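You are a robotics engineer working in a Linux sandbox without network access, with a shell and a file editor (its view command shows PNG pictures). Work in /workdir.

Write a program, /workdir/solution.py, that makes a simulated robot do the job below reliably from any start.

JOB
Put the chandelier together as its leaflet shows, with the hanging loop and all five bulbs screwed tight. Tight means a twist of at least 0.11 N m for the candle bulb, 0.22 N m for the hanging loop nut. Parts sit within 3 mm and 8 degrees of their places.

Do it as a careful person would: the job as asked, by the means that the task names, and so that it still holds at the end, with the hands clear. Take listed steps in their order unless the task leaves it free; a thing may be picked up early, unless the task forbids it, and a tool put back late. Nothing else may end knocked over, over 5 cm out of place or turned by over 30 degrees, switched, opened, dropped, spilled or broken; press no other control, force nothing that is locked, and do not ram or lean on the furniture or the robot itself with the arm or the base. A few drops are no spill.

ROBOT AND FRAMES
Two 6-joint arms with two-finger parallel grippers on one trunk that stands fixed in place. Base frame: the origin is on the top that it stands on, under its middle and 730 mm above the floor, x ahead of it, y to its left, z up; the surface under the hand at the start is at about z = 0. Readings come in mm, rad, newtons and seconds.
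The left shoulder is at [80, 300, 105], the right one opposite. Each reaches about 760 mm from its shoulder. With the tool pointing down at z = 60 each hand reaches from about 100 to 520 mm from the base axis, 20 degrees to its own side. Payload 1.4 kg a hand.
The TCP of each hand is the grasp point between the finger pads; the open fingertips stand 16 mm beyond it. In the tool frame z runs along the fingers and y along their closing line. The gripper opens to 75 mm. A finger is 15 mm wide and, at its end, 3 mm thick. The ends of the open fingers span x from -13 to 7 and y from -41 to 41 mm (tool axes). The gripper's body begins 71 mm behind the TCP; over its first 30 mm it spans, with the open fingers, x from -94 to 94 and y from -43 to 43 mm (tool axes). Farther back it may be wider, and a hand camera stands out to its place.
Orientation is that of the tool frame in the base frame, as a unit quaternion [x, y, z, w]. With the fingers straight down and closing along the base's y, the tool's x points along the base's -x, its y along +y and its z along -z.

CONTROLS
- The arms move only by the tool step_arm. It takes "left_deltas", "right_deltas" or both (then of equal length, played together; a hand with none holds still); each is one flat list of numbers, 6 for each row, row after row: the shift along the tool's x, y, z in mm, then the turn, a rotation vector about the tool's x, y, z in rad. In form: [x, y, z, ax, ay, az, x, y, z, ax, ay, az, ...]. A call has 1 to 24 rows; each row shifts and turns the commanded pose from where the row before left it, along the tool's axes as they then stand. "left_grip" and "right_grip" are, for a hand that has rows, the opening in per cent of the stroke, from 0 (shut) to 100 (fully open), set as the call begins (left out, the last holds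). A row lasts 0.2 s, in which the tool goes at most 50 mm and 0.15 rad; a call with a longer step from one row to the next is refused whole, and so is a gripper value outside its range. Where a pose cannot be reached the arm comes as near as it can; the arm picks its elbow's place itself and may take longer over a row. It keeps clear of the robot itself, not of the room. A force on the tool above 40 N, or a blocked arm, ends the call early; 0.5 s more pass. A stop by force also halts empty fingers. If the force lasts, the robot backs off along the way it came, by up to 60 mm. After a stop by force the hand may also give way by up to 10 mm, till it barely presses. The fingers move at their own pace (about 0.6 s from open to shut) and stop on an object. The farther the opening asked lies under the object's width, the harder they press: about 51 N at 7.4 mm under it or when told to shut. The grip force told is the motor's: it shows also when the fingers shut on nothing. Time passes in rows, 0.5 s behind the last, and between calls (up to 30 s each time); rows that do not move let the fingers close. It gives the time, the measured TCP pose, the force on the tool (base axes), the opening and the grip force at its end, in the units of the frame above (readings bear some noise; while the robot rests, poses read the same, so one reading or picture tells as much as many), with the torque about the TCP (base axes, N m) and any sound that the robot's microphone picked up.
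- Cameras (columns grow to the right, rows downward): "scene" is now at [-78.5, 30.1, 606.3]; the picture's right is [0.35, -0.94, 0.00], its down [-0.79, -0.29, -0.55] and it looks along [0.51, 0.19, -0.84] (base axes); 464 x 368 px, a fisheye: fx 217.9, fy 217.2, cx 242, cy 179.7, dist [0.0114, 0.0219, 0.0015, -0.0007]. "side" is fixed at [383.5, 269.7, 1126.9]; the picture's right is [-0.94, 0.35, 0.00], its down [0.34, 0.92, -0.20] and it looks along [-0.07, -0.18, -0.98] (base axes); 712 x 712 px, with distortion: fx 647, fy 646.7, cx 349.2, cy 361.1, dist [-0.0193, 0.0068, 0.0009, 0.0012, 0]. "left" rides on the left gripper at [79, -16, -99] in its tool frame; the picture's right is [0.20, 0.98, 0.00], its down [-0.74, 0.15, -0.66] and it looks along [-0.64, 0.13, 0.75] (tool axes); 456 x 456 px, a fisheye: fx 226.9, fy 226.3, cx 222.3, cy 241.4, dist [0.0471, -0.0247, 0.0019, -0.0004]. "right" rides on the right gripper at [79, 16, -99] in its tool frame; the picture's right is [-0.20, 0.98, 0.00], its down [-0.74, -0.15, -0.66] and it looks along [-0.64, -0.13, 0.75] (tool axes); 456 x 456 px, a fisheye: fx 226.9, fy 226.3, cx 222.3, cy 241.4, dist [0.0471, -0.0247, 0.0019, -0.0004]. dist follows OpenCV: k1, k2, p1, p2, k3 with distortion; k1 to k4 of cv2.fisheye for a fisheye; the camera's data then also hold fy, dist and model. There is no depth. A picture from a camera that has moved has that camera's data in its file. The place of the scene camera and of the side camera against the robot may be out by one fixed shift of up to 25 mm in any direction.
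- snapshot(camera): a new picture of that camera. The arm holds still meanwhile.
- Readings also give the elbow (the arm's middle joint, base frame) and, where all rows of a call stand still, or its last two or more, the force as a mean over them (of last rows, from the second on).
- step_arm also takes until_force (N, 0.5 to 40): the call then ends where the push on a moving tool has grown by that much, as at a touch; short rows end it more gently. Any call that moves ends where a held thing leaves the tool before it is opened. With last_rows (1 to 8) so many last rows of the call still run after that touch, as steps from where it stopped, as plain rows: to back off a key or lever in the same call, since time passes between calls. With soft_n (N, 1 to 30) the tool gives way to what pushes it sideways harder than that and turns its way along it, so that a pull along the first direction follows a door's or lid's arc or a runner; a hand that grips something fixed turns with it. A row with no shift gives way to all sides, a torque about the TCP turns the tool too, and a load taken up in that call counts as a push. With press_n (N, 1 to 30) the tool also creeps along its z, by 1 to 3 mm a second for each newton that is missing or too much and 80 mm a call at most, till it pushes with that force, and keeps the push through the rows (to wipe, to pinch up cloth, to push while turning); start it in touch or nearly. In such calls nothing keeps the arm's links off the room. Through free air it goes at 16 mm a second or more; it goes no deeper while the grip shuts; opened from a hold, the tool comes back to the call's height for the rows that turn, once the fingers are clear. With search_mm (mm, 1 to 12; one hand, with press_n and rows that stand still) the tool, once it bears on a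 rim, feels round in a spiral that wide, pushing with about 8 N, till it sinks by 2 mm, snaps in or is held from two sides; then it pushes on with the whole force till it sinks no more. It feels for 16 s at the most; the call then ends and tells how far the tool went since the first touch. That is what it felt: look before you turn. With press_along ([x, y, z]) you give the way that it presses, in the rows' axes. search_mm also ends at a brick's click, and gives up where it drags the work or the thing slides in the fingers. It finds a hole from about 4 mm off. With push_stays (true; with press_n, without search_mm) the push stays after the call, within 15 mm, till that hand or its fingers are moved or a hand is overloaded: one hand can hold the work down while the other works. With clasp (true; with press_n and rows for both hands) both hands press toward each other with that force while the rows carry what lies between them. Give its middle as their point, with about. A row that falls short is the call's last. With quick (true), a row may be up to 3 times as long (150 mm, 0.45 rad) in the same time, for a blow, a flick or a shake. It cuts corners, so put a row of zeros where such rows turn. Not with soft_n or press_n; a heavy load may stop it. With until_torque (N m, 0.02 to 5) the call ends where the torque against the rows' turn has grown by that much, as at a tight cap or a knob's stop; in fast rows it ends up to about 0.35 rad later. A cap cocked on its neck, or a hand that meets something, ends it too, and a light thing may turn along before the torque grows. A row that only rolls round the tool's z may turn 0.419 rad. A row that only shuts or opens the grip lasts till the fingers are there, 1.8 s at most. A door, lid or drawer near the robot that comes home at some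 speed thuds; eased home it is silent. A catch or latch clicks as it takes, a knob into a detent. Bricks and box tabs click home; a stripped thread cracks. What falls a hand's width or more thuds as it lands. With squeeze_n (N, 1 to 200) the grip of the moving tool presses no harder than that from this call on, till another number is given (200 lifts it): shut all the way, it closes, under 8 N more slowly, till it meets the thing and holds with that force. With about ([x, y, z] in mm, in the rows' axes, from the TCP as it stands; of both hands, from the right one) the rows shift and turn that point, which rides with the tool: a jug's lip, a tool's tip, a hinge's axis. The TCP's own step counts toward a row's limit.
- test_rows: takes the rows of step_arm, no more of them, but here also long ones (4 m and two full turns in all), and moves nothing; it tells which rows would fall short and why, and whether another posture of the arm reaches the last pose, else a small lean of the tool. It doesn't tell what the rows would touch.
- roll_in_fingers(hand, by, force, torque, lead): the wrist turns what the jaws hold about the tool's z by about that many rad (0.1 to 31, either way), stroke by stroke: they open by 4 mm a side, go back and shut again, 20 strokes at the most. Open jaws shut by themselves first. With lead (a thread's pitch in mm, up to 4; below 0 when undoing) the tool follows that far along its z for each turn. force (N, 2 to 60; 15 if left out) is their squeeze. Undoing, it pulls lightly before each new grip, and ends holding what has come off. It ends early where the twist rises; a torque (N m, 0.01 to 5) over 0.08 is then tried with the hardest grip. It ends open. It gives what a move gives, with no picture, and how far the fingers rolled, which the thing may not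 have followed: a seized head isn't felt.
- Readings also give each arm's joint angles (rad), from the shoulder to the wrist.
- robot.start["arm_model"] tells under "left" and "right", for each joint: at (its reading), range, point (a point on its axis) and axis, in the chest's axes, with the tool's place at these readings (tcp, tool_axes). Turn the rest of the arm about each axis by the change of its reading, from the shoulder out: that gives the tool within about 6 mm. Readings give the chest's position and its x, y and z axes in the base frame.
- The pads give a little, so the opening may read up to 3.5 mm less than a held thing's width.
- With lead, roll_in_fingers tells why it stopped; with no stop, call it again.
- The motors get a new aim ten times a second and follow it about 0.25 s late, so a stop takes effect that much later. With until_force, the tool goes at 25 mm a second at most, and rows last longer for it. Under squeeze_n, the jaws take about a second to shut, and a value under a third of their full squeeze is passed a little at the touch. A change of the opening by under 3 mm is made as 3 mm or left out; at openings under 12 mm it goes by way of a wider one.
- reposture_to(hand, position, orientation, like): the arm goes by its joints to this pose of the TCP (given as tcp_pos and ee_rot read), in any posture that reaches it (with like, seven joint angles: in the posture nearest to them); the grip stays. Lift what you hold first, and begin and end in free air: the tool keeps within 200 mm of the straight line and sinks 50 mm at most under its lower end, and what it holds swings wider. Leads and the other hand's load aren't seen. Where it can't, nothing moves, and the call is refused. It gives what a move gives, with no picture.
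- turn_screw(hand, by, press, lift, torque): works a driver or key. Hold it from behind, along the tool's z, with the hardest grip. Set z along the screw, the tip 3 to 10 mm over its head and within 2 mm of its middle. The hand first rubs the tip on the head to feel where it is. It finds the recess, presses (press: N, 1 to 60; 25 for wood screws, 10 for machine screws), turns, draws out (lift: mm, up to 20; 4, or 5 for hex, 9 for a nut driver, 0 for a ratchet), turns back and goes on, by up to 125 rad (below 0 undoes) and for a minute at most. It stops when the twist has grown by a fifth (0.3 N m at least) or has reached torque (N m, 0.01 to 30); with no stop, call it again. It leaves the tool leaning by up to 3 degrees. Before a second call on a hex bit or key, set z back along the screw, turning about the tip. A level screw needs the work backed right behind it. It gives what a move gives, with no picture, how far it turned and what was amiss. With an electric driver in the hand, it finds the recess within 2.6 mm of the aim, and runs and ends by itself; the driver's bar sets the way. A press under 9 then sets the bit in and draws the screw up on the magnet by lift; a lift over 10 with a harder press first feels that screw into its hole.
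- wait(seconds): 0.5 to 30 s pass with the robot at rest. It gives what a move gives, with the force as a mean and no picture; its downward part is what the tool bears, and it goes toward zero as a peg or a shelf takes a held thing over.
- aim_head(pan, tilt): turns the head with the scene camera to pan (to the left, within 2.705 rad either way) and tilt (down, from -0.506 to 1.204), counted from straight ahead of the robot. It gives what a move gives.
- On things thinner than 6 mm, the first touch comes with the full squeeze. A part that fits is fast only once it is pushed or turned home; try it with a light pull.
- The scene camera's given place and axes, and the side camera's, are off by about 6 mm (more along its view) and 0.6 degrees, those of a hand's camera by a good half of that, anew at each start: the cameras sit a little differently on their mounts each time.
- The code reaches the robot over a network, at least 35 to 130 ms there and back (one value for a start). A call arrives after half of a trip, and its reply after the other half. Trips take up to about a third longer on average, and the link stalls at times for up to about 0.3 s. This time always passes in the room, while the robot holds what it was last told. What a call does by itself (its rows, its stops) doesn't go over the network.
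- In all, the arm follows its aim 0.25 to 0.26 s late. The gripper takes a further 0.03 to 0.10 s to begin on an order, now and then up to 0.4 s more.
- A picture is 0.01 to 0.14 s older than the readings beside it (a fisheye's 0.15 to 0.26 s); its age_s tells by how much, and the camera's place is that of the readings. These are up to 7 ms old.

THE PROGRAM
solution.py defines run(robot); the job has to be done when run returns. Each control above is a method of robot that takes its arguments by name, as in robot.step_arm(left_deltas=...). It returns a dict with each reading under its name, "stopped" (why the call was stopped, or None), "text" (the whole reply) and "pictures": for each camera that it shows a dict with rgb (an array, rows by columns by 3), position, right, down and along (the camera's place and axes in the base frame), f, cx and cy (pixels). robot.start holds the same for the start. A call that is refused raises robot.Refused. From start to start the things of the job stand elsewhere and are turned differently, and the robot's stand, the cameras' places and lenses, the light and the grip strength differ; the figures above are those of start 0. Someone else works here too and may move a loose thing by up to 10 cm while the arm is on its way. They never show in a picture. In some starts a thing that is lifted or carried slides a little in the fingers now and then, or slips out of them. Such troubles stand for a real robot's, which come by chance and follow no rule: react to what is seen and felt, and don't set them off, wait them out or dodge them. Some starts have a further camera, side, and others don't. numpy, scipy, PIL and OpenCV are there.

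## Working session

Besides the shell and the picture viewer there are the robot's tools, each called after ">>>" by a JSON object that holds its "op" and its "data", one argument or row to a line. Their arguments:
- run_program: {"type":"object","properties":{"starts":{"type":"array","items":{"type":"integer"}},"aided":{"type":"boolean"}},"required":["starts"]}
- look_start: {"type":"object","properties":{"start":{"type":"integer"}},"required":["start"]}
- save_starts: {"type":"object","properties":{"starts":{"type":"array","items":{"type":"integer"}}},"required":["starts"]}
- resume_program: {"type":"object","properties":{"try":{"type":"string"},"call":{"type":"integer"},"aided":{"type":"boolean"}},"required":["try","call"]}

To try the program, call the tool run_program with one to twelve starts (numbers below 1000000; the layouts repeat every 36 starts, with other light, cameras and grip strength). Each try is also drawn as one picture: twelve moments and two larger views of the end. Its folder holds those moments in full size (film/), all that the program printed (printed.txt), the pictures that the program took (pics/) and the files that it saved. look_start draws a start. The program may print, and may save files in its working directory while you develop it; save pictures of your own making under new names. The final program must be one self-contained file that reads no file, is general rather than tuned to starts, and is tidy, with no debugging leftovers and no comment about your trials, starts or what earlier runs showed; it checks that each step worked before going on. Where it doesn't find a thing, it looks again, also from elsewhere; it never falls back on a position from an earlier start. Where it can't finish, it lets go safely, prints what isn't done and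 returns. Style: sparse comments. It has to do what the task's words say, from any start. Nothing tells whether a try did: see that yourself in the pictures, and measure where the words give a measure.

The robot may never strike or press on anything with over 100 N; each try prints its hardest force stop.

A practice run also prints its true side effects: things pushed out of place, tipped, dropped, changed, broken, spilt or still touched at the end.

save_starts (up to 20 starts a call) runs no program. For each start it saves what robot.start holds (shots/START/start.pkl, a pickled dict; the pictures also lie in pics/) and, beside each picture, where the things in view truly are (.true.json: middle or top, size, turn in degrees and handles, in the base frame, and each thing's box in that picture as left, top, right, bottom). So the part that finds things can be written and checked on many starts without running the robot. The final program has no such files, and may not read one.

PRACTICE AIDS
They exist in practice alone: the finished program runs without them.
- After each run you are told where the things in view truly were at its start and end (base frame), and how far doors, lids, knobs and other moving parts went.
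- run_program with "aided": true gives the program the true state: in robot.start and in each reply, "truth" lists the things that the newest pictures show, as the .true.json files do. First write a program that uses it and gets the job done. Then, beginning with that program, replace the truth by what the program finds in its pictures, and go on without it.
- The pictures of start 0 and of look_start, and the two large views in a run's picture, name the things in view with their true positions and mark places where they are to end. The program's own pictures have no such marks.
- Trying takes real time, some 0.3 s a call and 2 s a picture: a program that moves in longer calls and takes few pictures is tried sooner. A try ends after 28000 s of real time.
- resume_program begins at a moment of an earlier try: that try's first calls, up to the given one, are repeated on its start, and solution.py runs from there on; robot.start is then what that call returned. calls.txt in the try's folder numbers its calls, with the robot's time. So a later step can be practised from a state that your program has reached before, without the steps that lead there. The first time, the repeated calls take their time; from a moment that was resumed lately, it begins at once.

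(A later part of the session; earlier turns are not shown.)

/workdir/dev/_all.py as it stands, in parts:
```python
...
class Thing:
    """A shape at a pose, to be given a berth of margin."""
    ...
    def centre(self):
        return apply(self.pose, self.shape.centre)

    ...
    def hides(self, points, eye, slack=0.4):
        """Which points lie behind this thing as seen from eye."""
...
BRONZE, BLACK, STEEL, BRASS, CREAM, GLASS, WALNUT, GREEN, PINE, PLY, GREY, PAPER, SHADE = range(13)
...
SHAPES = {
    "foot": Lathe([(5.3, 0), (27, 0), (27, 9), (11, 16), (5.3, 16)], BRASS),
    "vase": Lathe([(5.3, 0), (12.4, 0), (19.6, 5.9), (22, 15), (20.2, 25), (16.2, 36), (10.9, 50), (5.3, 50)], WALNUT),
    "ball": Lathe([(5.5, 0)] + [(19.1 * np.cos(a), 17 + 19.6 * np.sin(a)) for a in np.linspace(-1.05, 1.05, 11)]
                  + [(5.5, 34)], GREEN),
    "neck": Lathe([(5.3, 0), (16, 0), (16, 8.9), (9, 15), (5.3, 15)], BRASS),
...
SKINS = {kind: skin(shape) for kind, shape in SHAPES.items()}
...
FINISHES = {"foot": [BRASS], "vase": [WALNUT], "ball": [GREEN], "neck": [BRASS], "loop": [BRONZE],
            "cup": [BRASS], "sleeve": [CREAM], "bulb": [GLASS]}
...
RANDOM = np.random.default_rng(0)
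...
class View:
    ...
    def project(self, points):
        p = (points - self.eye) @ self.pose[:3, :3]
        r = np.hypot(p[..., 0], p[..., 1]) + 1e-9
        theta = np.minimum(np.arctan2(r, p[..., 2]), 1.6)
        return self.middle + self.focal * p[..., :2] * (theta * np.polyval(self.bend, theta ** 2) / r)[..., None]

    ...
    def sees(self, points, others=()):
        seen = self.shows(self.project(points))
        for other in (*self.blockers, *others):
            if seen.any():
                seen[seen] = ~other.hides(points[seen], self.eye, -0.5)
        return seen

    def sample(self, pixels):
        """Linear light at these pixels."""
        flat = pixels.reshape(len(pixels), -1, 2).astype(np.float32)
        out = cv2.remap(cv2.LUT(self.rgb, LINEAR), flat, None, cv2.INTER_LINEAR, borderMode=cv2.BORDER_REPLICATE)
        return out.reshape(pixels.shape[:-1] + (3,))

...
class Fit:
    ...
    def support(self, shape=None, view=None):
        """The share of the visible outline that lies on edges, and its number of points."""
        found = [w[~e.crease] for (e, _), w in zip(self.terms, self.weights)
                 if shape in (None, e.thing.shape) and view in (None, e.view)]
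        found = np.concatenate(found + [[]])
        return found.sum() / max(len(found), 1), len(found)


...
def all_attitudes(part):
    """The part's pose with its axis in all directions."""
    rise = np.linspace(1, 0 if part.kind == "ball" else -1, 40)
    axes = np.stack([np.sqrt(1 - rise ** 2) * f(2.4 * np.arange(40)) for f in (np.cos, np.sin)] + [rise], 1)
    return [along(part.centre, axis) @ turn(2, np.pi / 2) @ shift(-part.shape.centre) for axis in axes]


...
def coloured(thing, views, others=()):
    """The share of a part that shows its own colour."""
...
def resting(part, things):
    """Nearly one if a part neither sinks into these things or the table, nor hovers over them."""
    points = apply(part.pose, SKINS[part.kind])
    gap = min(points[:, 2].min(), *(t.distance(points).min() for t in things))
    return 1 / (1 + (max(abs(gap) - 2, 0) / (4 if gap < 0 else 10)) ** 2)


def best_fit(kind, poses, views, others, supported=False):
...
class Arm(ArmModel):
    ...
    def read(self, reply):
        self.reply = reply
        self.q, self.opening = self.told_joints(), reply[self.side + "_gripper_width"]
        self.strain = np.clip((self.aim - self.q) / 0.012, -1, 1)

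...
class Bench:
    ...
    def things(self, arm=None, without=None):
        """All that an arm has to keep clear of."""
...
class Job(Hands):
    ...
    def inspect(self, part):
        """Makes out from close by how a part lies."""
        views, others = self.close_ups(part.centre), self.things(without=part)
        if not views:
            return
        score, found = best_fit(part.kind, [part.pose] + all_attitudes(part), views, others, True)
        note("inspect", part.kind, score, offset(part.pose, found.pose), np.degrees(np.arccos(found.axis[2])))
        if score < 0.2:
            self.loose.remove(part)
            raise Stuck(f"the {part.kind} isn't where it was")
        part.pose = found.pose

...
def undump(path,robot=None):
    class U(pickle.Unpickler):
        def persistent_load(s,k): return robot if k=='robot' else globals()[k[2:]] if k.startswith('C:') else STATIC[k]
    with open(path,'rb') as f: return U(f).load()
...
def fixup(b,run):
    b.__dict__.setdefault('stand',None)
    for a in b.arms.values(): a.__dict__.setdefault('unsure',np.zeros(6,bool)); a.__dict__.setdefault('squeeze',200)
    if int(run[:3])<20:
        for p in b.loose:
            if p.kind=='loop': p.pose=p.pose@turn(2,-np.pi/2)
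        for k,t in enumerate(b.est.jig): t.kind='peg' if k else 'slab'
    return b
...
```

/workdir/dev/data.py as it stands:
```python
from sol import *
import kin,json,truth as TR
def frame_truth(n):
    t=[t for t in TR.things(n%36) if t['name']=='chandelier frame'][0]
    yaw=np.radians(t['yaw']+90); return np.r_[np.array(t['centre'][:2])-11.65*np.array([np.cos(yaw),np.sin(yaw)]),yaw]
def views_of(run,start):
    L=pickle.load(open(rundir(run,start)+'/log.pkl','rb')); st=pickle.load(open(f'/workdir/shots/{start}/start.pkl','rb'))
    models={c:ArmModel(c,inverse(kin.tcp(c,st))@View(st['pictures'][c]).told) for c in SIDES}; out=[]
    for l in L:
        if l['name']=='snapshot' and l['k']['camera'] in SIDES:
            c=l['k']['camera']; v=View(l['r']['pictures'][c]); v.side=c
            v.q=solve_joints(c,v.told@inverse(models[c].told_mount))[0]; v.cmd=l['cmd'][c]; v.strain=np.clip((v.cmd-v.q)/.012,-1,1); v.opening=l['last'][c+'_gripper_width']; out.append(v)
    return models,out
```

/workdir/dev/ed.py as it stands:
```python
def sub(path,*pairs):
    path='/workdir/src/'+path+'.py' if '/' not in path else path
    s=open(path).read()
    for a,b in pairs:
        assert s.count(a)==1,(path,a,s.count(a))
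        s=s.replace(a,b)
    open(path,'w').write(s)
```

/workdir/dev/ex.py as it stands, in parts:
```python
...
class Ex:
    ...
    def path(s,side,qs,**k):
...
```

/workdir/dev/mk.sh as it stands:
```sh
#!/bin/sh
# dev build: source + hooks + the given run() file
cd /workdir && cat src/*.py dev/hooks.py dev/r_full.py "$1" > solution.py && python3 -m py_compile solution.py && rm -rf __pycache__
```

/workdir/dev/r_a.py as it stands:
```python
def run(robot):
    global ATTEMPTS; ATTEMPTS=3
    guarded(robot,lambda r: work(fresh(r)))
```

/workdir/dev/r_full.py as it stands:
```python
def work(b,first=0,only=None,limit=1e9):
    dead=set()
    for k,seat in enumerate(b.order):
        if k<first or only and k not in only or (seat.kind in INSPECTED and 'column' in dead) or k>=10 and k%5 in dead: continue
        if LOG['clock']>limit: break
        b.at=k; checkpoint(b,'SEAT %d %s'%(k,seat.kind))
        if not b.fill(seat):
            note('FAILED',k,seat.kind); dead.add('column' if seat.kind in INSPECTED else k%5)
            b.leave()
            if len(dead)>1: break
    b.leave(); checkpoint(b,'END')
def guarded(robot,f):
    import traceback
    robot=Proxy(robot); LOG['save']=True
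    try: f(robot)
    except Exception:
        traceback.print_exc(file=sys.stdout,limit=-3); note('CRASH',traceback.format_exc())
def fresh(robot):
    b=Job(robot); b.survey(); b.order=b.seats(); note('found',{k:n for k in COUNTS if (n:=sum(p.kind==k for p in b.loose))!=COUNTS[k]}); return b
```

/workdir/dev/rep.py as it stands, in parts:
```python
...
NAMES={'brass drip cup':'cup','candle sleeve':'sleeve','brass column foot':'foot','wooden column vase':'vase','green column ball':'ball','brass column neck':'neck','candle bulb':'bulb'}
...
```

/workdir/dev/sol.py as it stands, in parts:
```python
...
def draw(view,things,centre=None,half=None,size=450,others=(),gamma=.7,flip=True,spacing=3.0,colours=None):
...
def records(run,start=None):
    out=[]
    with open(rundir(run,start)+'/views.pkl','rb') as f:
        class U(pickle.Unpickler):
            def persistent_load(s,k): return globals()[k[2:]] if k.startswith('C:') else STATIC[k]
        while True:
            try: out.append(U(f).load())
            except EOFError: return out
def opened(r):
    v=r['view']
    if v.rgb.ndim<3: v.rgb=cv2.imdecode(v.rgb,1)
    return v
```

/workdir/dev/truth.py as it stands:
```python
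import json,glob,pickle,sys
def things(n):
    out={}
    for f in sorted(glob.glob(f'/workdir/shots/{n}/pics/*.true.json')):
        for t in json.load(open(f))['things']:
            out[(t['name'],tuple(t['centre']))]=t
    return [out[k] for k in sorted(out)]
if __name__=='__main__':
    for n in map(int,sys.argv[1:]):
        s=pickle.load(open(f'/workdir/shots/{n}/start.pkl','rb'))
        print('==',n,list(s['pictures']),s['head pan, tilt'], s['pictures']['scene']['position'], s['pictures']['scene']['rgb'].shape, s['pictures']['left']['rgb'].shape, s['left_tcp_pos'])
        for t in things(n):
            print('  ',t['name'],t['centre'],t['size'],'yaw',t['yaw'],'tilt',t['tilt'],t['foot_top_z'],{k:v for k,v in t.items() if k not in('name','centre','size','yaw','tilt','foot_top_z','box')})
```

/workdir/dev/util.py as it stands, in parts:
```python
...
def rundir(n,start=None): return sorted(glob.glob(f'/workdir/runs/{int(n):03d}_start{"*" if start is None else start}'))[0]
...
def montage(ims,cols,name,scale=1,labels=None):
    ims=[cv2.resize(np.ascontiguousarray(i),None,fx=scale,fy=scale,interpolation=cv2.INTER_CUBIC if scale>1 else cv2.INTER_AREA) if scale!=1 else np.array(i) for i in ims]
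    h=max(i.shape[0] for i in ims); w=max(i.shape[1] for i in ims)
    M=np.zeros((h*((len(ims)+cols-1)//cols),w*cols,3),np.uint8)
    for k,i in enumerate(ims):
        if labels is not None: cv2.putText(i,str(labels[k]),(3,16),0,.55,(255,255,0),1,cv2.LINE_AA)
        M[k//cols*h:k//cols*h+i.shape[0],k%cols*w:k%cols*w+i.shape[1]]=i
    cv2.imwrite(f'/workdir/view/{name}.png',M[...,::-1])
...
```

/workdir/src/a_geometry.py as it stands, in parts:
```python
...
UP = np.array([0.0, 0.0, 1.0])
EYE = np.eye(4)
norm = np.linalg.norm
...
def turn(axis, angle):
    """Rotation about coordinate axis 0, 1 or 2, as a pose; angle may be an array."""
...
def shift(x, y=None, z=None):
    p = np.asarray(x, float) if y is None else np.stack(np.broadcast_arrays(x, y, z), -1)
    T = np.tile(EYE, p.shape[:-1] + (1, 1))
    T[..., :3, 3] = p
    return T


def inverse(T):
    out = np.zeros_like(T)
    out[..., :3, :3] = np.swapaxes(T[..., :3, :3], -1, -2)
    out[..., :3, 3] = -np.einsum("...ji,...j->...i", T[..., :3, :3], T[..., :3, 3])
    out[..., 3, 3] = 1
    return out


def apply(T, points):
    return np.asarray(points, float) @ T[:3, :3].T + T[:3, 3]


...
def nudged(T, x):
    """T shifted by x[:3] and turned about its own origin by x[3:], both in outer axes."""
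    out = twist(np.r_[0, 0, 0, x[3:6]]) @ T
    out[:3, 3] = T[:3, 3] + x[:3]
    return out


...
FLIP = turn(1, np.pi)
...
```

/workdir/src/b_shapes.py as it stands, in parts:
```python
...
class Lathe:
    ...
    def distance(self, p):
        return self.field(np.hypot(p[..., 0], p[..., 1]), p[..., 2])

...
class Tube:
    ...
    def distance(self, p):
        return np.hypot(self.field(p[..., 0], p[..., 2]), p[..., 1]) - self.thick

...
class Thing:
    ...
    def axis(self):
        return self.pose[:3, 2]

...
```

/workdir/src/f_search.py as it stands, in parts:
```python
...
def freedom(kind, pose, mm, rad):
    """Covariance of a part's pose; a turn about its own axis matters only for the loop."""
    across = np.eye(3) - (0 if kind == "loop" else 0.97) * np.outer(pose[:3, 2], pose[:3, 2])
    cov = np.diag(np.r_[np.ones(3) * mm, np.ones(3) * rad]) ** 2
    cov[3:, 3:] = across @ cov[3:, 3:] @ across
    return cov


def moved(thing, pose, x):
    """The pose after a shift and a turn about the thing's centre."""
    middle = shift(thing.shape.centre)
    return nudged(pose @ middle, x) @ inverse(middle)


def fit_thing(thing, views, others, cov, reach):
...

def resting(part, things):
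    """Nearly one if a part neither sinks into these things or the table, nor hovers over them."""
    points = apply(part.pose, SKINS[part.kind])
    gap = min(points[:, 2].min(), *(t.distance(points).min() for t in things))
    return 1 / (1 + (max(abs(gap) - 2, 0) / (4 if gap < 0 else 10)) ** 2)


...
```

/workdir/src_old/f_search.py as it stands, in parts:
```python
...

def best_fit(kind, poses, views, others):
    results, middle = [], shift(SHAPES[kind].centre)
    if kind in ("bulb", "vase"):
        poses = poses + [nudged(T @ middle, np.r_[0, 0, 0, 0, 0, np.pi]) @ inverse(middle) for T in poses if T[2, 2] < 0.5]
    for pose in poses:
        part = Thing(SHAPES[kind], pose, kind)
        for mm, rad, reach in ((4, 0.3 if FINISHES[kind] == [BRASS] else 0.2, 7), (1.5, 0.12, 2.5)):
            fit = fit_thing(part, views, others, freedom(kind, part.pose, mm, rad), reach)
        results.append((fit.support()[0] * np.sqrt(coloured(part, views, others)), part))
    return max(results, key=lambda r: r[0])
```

```bash
cd /workdir/dev; cat > t54.py <<'EOF'
from rep import *
b=fixup(undump(rundir(21,15)+'/ck_54.pkl'),'021')
p=[t for t in b.loose if t.kind=='foot'][0]; print(p.centre,p.axis)
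V=[opened(r) for r in records(21,15) if r['n'] in (56,58)]
o=b.things(without=p); res=[]
for T in [p.pose]+all_attitudes(p):
    s,f=best_fit('foot',[T],V,o); res.append((s,resting(f,o),f))
res.sort(key=lambda r:-r[0])
for s,r,f in res[:12]:
    pts=apply(f.pose,SKINS['foot']); print('%.2f %.2f'%(s,r),f.centre,f.axis,coloured(f,V,o),pts[:,2].min(),min((t.distance(pts).min(),t.kind) for t in o if t.kind))
f=[r for r in res if r[2].axis[2]>0][0][2]
montage([draw(v,[f],f.centre,45,600,[],spacing=3) for v in V],2,'a')
EOF
python3 t54.py; sed -n 1,110p ../src/b_shapes.py
```

```text
[ 536.99 -180.37   14.22] [ 0.2  -0.08  0.98]
0.46 0.68 [ 536.04 -179.98   11.34] [-0.38  0.01 -0.92] 0.7680944222349133 -0.19910322153451432 (np.float64(-4.765495178712545), 'slab')
0.18 0.45 [ 537.07 -179.02   12.61] [0.33 0.29 0.9 ] 0.8050087361677344 -6.453649927310834 (np.float64(-5.996476827603651), 'slab')
0.18 0.74 [ 536.98 -180.19   14.13] [ 0.21 -0.07  0.98] 0.7264705882352942 0.3823245299660796 (np.float64(-4.374927985162783), 'slab')
0.17 0.52 [ 534.94 -179.87   14.12] [0.05 0.1  0.99] 0.677763871506049 3.2000242629399502 (np.float64(-5.845126724354351), 'slab')
0.16 0.09 [ 538.61 -179.05   13.06] [0.81 0.37 0.46] 0.7188854489164086 -14.524525811156781 (np.float64(-5.717122147015314), 'slab')
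0.14 0.10 [ 535.36 -180.68   12.5 ] [-0.91 -0.33 -0.26] 0.6393959882803695 -13.719108370795611 (np.float64(-4.428217209502), 'slab')
0.14 0.75 [ 538.11 -180.05   13.95] [ 0.05  0.08 -1.  ] 0.566038454216638 4.969503764431334 (np.float64(-4.281837306178634), 'slab')
0.13 0.09 [ 540.34 -181.12   12.76] [ 0.87 -0.13  0.47] 0.6976390556222488 -14.755388032855254 (np.float64(0.35042135073432057), 'slab')
0.12 0.52 [ 536.62 -179.8    14.68] [0.   0.17 0.98] 0.6156458459672529 2.1076182024216132 (np.float64(-5.872484123160179), 'slab')
0.12 0.57 [ 536.72 -180.85   15.7 ] [ 0.01 -0.32  0.95] 0.5454056132256824 -0.6189621044106879 (np.float64(-5.4949049394071245), 'slab')
0.12 0.46 [ 537.29 -179.54   14.15] [-0.57 -0.47 -0.68] 0.7004901960784313 -6.326434255903376 (np.float64(-5.402103547379074), 'slab')
0.12 0.22 [ 537.23 -180.6    14.4 ] [ 0.52 -0.41  0.75] 0.7145243282498184 -9.511445112548547 (np.float64(-5.303173460429861), 'slab')
# ---------------------------------------------------------------- shapes
# distance() is the signed distance of points. outline() gives, for an eye, points on the
# shape's edges, their outward directions across the line of sight, whether each is an inner
# crease, and the finish that lies inside it.


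class Field:
    """Tabulated distance to a line in a plane, negative inside if the line is closed."""
    CELL, RIM = 0.5, 12

    def __init__(self, line, closed):
        self.low = line.min(0) - self.RIM
        self.size = np.ceil((np.ptp(line, axis=0) + 2 * self.RIM) / self.CELL)
        grid = np.stack(np.meshgrid(*[np.arange(n + 1) for n in self.size], indexing="ij"), -1)
        grid = grid * self.CELL + self.low
        ends = np.roll(line, -1, 0)
        d = np.full(grid.shape[:2], 1e9)
        inside = np.zeros(d.shape, bool)
        for a, b in zip(line, ends if closed else ends[:-1]):
            if a[0] or b[0] or not closed:
                t = np.clip((grid - a) @ (b - a) / ((b - a) @ (b - a)), 0, 1)
                d = np.minimum(d, norm(grid - a - t[..., None] * (b - a), axis=-1))
            if closed and a[1] != b[1]:
                cross = a[0] + (grid[..., 1] - a[1]) * (b[0] - a[0]) / (b[1] - a[1])
                inside ^= ((a[1] > grid[..., 1]) != (b[1] > grid[..., 1])) & (grid[..., 0] < cross)
        self.table = np.where(inside, -d, d).astype(np.float32)

    def __call__(self, u, v):
        u, v = (u - self.low[0]) / self.CELL, (v - self.low[1]) / self.CELL
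        i, j = np.clip(u, 0, self.size[0]), np.clip(v, 0, self.size[1])
        d = self.table[(i + 0.5).astype(int), (j + 0.5).astype(int)]
        return d + self.CELL * np.hypot(u - i, v - j)


def spread(lengths, step):
    """Evenly spaced samples on pieces of these lengths: the piece and the fraction of each."""
    counts = np.maximum(np.round(lengths / step), 1).astype(int)
    piece = np.repeat(np.arange(len(counts)), counts)
    first = np.cumsum(counts) - counts
    return piece, (np.arange(len(piece)) - first[piece] + 0.5) / counts[piece]


def joined(outlines):
    return tuple(np.concatenate(x) for x in zip(*outlines))


class Lathe:
    """A turned shape. Its profile of (radius, height) runs anticlockwise."""

    def __init__(self, profile, finish):
        self.line = np.array(profile, float)
        self.finish = finish
        self.steps = np.roll(self.line, -1, 0) - self.line
        self.normals = unit(self.steps[:, ::-1] * [1, -1])
        self.centre = UP * (self.line[:, 1].min() + self.line[:, 1].max()) / 2
        self.radius = norm(self.line - self.centre[1:], axis=1).max()

    @cached_property
    def field(self):
        return Field(self.line, True)

    def distance(self, p):
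        return self.field(np.hypot(p[..., 0], p[..., 1]), p[..., 2])

    def outline(self, eye, step):
        def spun(rz, phi):
            return np.stack([rz[:, 0] * np.cos(phi), rz[:, 0] * np.sin(phi), rz[:, 1]], 1)

        k, t = spread(norm(self.steps, axis=1), step)
        rz, n = self.line[k] + t[:, None] * self.steps[k], self.normals[k]
        c = (n[:, 0] * rz[:, 0] + n[:, 1] * (rz[:, 1] - eye[2])) / (n[:, 0] * norm(eye[:2]) + 1e-9)
        ok = (abs(c) < 1) & (rz[:, 0] > 0)
        half = np.arccos(c[ok])
        phi = np.arctan2(eye[1], eye[0]) + np.r_[half, -half]
        flank, flank_n = spun(np.tile(rz[ok], (2, 1)), phi), spun(np.tile(n[ok], (2, 1)), phi)

        k, t = spread(2 * np.pi * self.line[:, 0], step)
        phi = 2 * np.pi * t
        before, after = self.normals[k - 1], self.normals[k]
        rim, n1, n2 = spun(self.line[k], phi), spun(before, phi), spun(after, phi)
        front1, front2 = ((eye - rim) * n1).sum(1) > 0, ((eye - rim) * n2).sum(1) > 0
        convex = before[:, 0] * after[:, 1] > before[:, 1] * after[:, 0]
        crease = front1 & front2 & ((before * after).sum(1) < 0.8)
        ok = ((front1 != front2) & convex | crease) & (self.line[k, 0] > 0)
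        rim_n = unit(np.cross(np.stack([-np.sin(phi), np.cos(phi), 0 * phi], 1), eye - rim))
        rim_n *= np.where((rim_n * (n1 + n2)).sum(1) < 0, -1, 1)[:, None]
        points = np.r_[flank, rim[ok]]
        return (points, np.r_[flank_n, rim_n[ok]], np.r_[np.zeros(len(flank), bool), crease[ok]],
                np.full(len(points), self.finish))


def rod(radius, low, high, finish):
    return Lathe([(0, low), (radius, low), (radius, high), (0, high)], finish)


class Tube:
    """A round bar bent along a line of (x, z)."""

    def __init__(self, line, thick, finish):
        self.line, self.thick, self.finish = np.array(line, float), thick, finish
        self.points = np.insert(self.line, 1, 0, axis=1)
        self.centre = self.points.mean(0)
        self.radius = norm(self.points - self.centre, axis=1).max() + thick

    @cached_property
    def field(self):
        return Field(self.line, False)

    def distance(self, p):
        return np.hypot(self.field(p[..., 0], p[..., 2]), p[..., 1]) - self.thick
```

View /workdir/view/a.png

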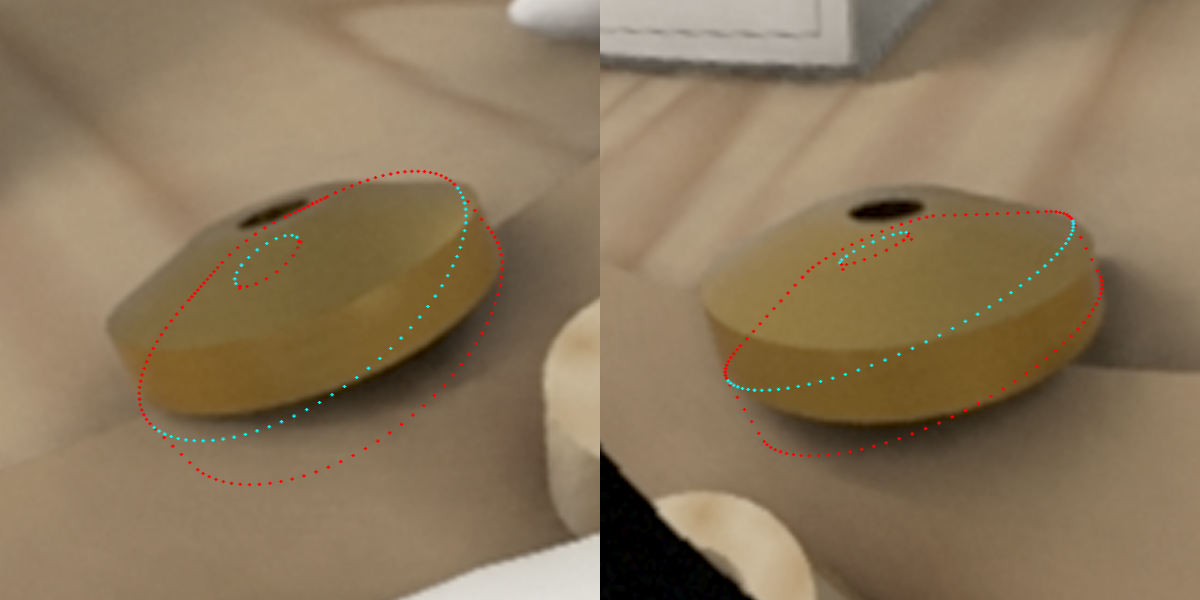

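```bash
cd /workdir && python3 - <<'EOF'
import sys; sys.path.insert(0,'dev')
from ed import sub
s=open('src/f_search.py').read()
a=s.index("def resting(")
s=s[:a]+'''def best_fit(kind, poses, views, others):
    """The best score of a part that is fitted from each of these poses, and that part."""
    results, middle = [], shift(SHAPES[kind].centre)
    if kind in ("bulb", "vase"):
        poses = poses + [nudged(T @ middle, np.r_[0, 0, 0, 0, 0, np.pi]) @ inverse(middle) for T in poses if T[2, 2] < 0.5]
    for pose in poses:
        part = Thing(SHAPES[kind], pose, kind)
        wide = np.clip(1500 / min((norm(v.eye - part.centre) for v in views), default=500), 7, 12)
        for mm, rad, reach in ((4, 0.3 if FINISHES[kind] == [BRASS] else 0.2, wide), (1.5, 0.12, 2.5)):
            fit = fit_thing(part, views, others, freedom(kind, part.pose, mm, rad), reach)
        results.append((fit.support()[0] * np.sqrt(coloured(part, views, others)), part))
    return max(results, key=lambda r: r[0])


def make_out(part, views, others):
    """Like best_fit, from all the ways in which a part may rest on the table or the others, about where it is."""
    near, middle = [t for t in others if t.distance(part.centre) < 80], shift(part.shape.centre)

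    def gap(pose):
        points = apply(pose, SKINS[part.kind])
        return min([points[:, 2].min(), *(t.distance(points).min() for t in near)])

    def tried(pose):
        for _ in range(3):
            pose = shift(0, 0, -np.clip(gap(pose), -5, 5)) @ pose
        score, found = best_fit(part.kind, [pose], views, others)
        misfit = gap(found.pose)
        return score / (1 + (max(abs(misfit) - 2, 0) / (4 if misfit < 0 else 10)) ** 2), found

    results = [tried(pose) for pose in [part.pose] + all_attitudes(part)]
    for _ in range(2):
        best = [found.pose for _, found in sorted(results, key=lambda r: -r[0])[:3]]
        results += [tried(moved(part, pose @ middle @ flip @ inverse(middle), RANDOM.normal(0, [2] * 3 + [0.1] * 3)))
                    for pose in best for flip in (EYE, FLIP) * 2]
    return max(results, key=lambda r: r[0])
'''
open('src/f_search.py','w').write(s)
sub('l_job',("best_fit(part.kind, [part.pose] + all_attitudes(part), views, others, True)","make_out(part, views, others)"))
EOF
cd dev; cat > t54.py <<'EOF'
from rep import *
import re
for start in map(int,sys.argv[1:]):
    L=open(rundir(21,start)+'/log.txt').read(); R=records(21,start)
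    for m in re.finditer(r'\[(\d+) \d+s\] checkpoint SEAT [0-4] (\w+).*\n(?:.*\n)*?\[(\d+) \d+s\] inspect \w+ (\S+)',L):
        b=fixup(undump(rundir(21,start)+'/ck_%s.pkl'%m[1]),'021'); k=m[2]
        p=[t for t in b.loose if t.kind==k][0]; p.shape=SHAPES[k]
        V=[opened(r) for r in R if int(m[1])<r['n']<=int(m[3])][-2:]
        t=[t for t in TR.things(start) if NAMES.get(t['name'])==k]; P=p.pose; line='%d %s old %s'%(start,k,m[4])
        for d in (0,5):
            p.pose=shift(RANDOM.normal(0,d+1e-9,3)*[1,1,.4])@P; t0=time.time()
            s,f=make_out(p,V,b.things(without=p)); line+=' | %.2f %s tilt %.0f (%.0fs)'%(s,(f.centre-(t[0]['centre'] if t else apply(P,p.shape.centre))).round(1),np.degrees(np.arccos(f.axis[2])),time.time()-t0)
        print(line,t[0]['tilt'] if t else '',flush=True)
EOF
(python3 t54.py 15 14 16 17 > /tmp/a.txt 2>&1 & python3 t54.py 18 19 20 21 > /tmp/b.txt 2>&1; wait); cat /tmp/a.txt /tmp/b.txt
```

```text
15 foot old 0.46 | 0.50 [ 1.7 -3.1 -0.2] tilt 22 (10s) | 0.50 [ 1.7 -3.1 -0.2] tilt 22 (9s) 23
14 foot old 0.47 | 0.47 [4.2 6.8 0.1] tilt 15 (9s) | 0.47 [4.2 6.8 0.1] tilt 15 (9s) 15
14 vase old 0.42 | 0.43 [5.7 2.4 0.6] tilt 1 (14s) | 0.42 [5.7 2.4 0.6] tilt 1 (14s) 0
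14 ball old 0.55 | 0.57 [5.3 2.8 1. ] tilt 143 (8s) | 0.57 [5.3 2.8 1.2] tilt 101 (8s) 0
14 neck old 0.56 | 0.54 [5.  1.4 0.7] tilt 31 (8s) | 0.34 [ 7.8  0.8 -2.9] tilt 129 (8s) 31
14 loop old 0.40 | 0.50 [ 0.4 -0.  -0.6] tilt 106 (11s) | 0.50 [ 0.4 -0.  -0.6] tilt 106 (10s) 
16 foot old 0.53 | 0.54 [-14.5   1.1  -0.1] tilt 0 (9s) | 0.53 [-14.5   1.1  -0.1] tilt 0 (9s) 0
16 vase old 0.33 | 0.37 [-11.8  -2.4   2.5] tilt 0 (14s) | 0.22 [-15.4  -3.1   0.2] tilt 26 (14s) 0
16 ball old 0.54 | 0.54 [-15.1  -0.3   1.9] tilt 84 (8s) | 0.55 [-14.   -0.3  -1. ] tilt 2 (7s) 0
16 neck old 0.40 | 0.38 [-14.3   0.2   1. ] tilt 0 (8s) | 0.38 [-14.3   0.3   0.9] tilt 0 (8s) 0
16 loop old 0.41 | 0.48 [ 1.3  0.9 -0.8] tilt 106 (11s) | 0.47 [ 1.4  0.9 -0.8] tilt 106 (11s) 
17 foot old 0.48 | 0.49 [-13.7   5.2   0.2] tilt 0 (9s) | 0.49 [-13.7   5.2   0.2] tilt 0 (9s) 0
17 vase old 0.45 | 0.45 [-10.8   2.3   0.6] tilt 107 (15s) | 0.45 [-10.8   2.3   0.6] tilt 108 (15s) 109
17 ball old 0.47 | 0.48 [-10.6   3.9   0.5] tilt 3 (7s) | 0.48 [-10.5   3.9   0.5] tilt 177 (7s) 0
17 neck old 0.49 | 0.48 [-12.   4.   0.] tilt 0 (8s) | 0.27 [-12.3   2.4  -0.2] tilt 157 (7s) 0
17 loop old 0.35 | 0.39 [-0.6  1.1 -2.2] tilt 106 (11s) | 0.39 [-0.6  1.1 -2.3] tilt 106 (10s) 
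18 foot old 0.45 | 0.44 [ 7.7 -0.1 -1. ] tilt 14 (9s) | 0.45 [ 7.7 -0.1 -0.9] tilt 14 (9s) 15
18 vase old 0.42 | 0.45 [5.7 7.4 0. ] tilt 0 (15s) | 0.44 [5.6 7.4 0. ] tilt 0 (14s) 0
18 ball old 0.55 | 0.56 [4.7 2.2 1.3] tilt 97 (8s) | 0.57 [4.7 2.2 1.3] tilt 96 (8s) 0
18 neck old 0.49 | 0.49 [ 3.4  4.4 -0.5] tilt 1 (8s) | 0.49 [ 3.4  4.4 -0.5] tilt 1 (8s) 0
18 loop old 0.33 | 0.45 [-3.4 -0.   7.1] tilt 126 (10s) | 0.45 [-3.4 -0.   7.2] tilt 126 (10s) 
19 foot old 0.41 | 0.41 [-11.   -4.4   0.7] tilt 0 (8s) | 0.41 [-11.   -4.4   0.7] tilt 0 (9s) 0
19 vase old 0.57 | 0.58 [-14.9  -6.8   0.9] tilt 0 (14s) | 0.58 [-14.9  -6.8   0.9] tilt 0 (13s) 0
19 ball old 0.54 | 0.55 [-14.5  -8.2   0.7] tilt 4 (8s) | 0.55 [-14.5  -8.2   0.7] tilt 4 (8s) 0
19 neck old 0.51 | 0.53 [-12.2  -6.1  -0.4] tilt 0 (8s) | 0.52 [-12.2  -6.1  -0.4] tilt 0 (8s) 0
19 loop old 0.39 | 0.49 [-0.1  0.3  0.3] tilt 106 (10s) | 0.49 [-0.1  0.3  0.4] tilt 106 (10s) 
20 foot old 0.53 | 0.52 [ 9.  -1.3  1.1] tilt 16 (8s) | 0.52 [ 9.  -1.3  1.1] tilt 16 (8s) 16
20 vase old 0.54 | 0.55 [8.2 1.5 1.2] tilt 0 (13s) | 0.55 [8.2 1.5 1.2] tilt 0 (13s) 0
20 ball old 0.50 | 0.50 [ 8.8  0.9 -0.9] tilt 3 (7s) | 0.50 [ 8.9  0.9 -0.8] tilt 3 (8s) 0
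21 foot old 0.40 | 0.41 [ 5.4 -7.6  0.1] tilt 0 (9s) | 0.41 [ 5.4 -7.6  0.2] tilt 0 (9s) 0
21 vase old 0.47 | 0.47 [-2.1 -8.7  0.9] tilt 0 (14s) | 0.47 [-2.1 -8.7  0.9] tilt 1 (14s) 0
21 ball old 0.40 | 0.41 [ -0.7 -12.6   0.8] tilt 34 (7s) | 0.41 [ -0.8 -12.7   0.9] tilt 85 (8s) 0
21 neck old 0.42 | 0.41 [ 4.8 -2.6 -1.3] tilt 0 (6s) | 0.42 [ 4.8 -2.6 -1.3] tilt 1 (4s) 0
21 loop old 0.34 | 0.40 [ 0.1  1.3 -1.1] tilt 105 (6s) | 0.40 [ 0.1  1.2 -1.1] tilt 105 (6s) 
```

```bash
cd /workdir && python3 - <<'EOF'
import sys; sys.path.insert(0,'dev')
from ed import sub
sub('f_search',
('''def make_out(''','''def bore_contrast(part, view, others):
    """How much darker than its rim a part's bore looks, from 0 to 1."""
    end = UP * (part.axis @ (view.eye - part.centre) > 0) * 2 * part.shape.centre[2]
    circle = turn(2, np.arange(12) * np.pi / 6)[:, :3, 0]
    points = apply(part.pose, np.r_[2.5 * circle, 7.2 * circle] + end)
    if part.kind == "loop" or not view.sees(points, others).all() or part.hides(points, view.eye).any():
        return 0
    bore, rim = np.log(view.sample(view.project(points)).sum(1) + 0.01).reshape(2, -1)
    return np.clip(np.median(rim) - bore.mean(), 0, 1)


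def make_out('''),
("""        misfit = gap(found.pose)
""","""        score *= 1 + np.mean([bore_contrast(found, view, others) for view in views])
        misfit = gap(found.pose)
"""),
("""    for _ in range(2):
        best = [found.pose for _, found in sorted(results, key=lambda r: -r[0])[:3]]
        results += [tried(moved(part, pose @ middle @ flip @ inverse(middle), RANDOM.normal(0, [2] * 3 + [0.1] * 3)))
                    for pose in best for flip in (EYE, FLIP) * 2]
    return max(results, key=lambda r: r[0])
""","""    for scatter in (1, 1, 2, 2, 1):
        results.sort(key=lambda r: -r[0])
        if scatter > 1 and results[0][0] > (0.4 if part.kind == "loop" else 0.6):
            break
        poses = [found.pose @ middle @ flip @ inverse(middle) for _, found in results[:3] for flip in (EYE, FLIP) * 2]
        results += [tried(moved(part, pose, scatter * RANDOM.normal(0, [2] * 3 + [0.1] * 3))) for pose in poses]
    return max(results, key=lambda r: r[0])
"""))
EOF
cd dev; sed -i 's/for d in (0,5)/for d in (3,5)/' t54.py; (python3 t54.py 15 14 16 17 > /tmp/a.txt 2>&1 & python3 t54.py 18 19 20 21 > /tmp/b.txt 2>&1; wait); cat /tmp/a.txt /tmp/b.txt | sed 's/\[[^]]*\]//g'
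```

```text
15 foot old 0.46 | 1.00  tilt 22 (10s) | 0.99  tilt 22 (10s) 23
14 foot old 0.47 | 0.92  tilt 15 (11s) | 0.93  tilt 15 (10s) 15
14 vase old 0.42 | 0.85  tilt 1 (16s) | 0.85  tilt 1 (16s) 0
14 ball old 0.55 | 1.07  tilt 177 (9s) | 1.08  tilt 177 (9s) 0
14 neck old 0.56 | 1.06  tilt 31 (10s) | 1.07  tilt 31 (9s) 31
14 loop old 0.40 | 0.50  tilt 106 (12s) | 0.50  tilt 106 (11s) 
16 foot old 0.53 | 0.71  tilt 164 (10s) | 1.06  tilt 0 (10s) 0
16 vase old 0.33 | 0.73  tilt 0 (15s) | 0.71  tilt 0 (15s) 0
16 ball old 0.54 | 1.10  tilt 2 (9s) | 1.11  tilt 178 (8s) 0
16 neck old 0.40 | 0.77  tilt 1 (10s) | 0.77  tilt 1 (9s) 0
16 loop old 0.41 | 0.48  tilt 106 (13s) | 0.48  tilt 106 (12s) 
17 foot old 0.48 | 0.97  tilt 0 (11s) | 0.97  tilt 0 (11s) 0
17 vase old 0.45 | 0.68  tilt 108 (16s) | 0.67  tilt 107 (16s) 109
17 ball old 0.47 | 0.97  tilt 177 (8s) | 0.96  tilt 3 (8s) 0
17 neck old 0.49 | 0.96  tilt 1 (8s) | 0.98  tilt 0 (8s) 0
17 loop old 0.35 | 0.39  tilt 106 (17s) | 0.40  tilt 106 (17s) 
18 foot old 0.45 | 0.90  tilt 14 (10s) | 0.90  tilt 15 (10s) 15
18 vase old 0.42 | 0.89  tilt 0 (15s) | 0.89  tilt 0 (16s) 0
18 ball old 0.55 | 1.03  tilt 177 (9s) | 1.03  tilt 177 (9s) 0
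18 neck old 0.49 | 0.98  tilt 1 (10s) | 0.97  tilt 1 (9s) 0
18 loop old 0.33 | 0.45  tilt 126 (13s) | 0.45  tilt 126 (11s) 
19 foot old 0.41 | 0.83  tilt 0 (10s) | 0.82  tilt 0 (9s) 0
19 vase old 0.57 | 1.15  tilt 0 (15s) | 1.16  tilt 0 (17s) 0
19 ball old 0.54 | 1.10  tilt 176 (8s) | 1.09  tilt 4 (8s) 0
19 neck old 0.51 | 1.06  tilt 0 (9s) | 1.05  tilt 0 (9s) 0
19 loop old 0.39 | 0.49  tilt 106 (11s) | 0.49  tilt 106 (11s) 
20 foot old 0.53 | 1.05  tilt 16 (10s) | 1.05  tilt 16 (9s) 16
20 vase old 0.54 | 1.10  tilt 0 (14s) | 1.10  tilt 0 (14s) 0
20 ball old 0.50 | 0.99  tilt 177 (9s) | 1.00  tilt 3 (9s) 0
21 foot old 0.40 | 0.81  tilt 1 (10s) | 0.82  tilt 0 (10s) 0
21 vase old 0.47 | 0.95  tilt 0 (15s) | 0.94  tilt 1 (14s) 0
21 ball old 0.40 | 0.80  tilt 176 (8s) | 0.80  tilt 176 (8s) 0
21 neck old 0.42 | 0.82  tilt 0 (9s) | 0.83  tilt 0 (7s) 0
21 loop old 0.34 | 0.40  tilt 105 (11s) | 0.40  tilt 105 (9s) 
```

```bash
cd /workdir && python3 - <<'EOF'
import sys; sys.path.insert(0,'dev')
from ed import sub
sub('f_search',("""        if scatter > 1 and results[0][0] > (0.4 if part.kind == "loop" else 0.6):
            break
""",""),("(1, 1, 2, 2, 1)","(1, 2, 1, 2, 1)"))
sub('l_job',("if score < 0.2:","if score < 0.22:"))
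EOF
sh dev/mk.sh dev/r_a.py; cp src/*.py src_old/ 2>/dev/null
```

```text
(no output)
```

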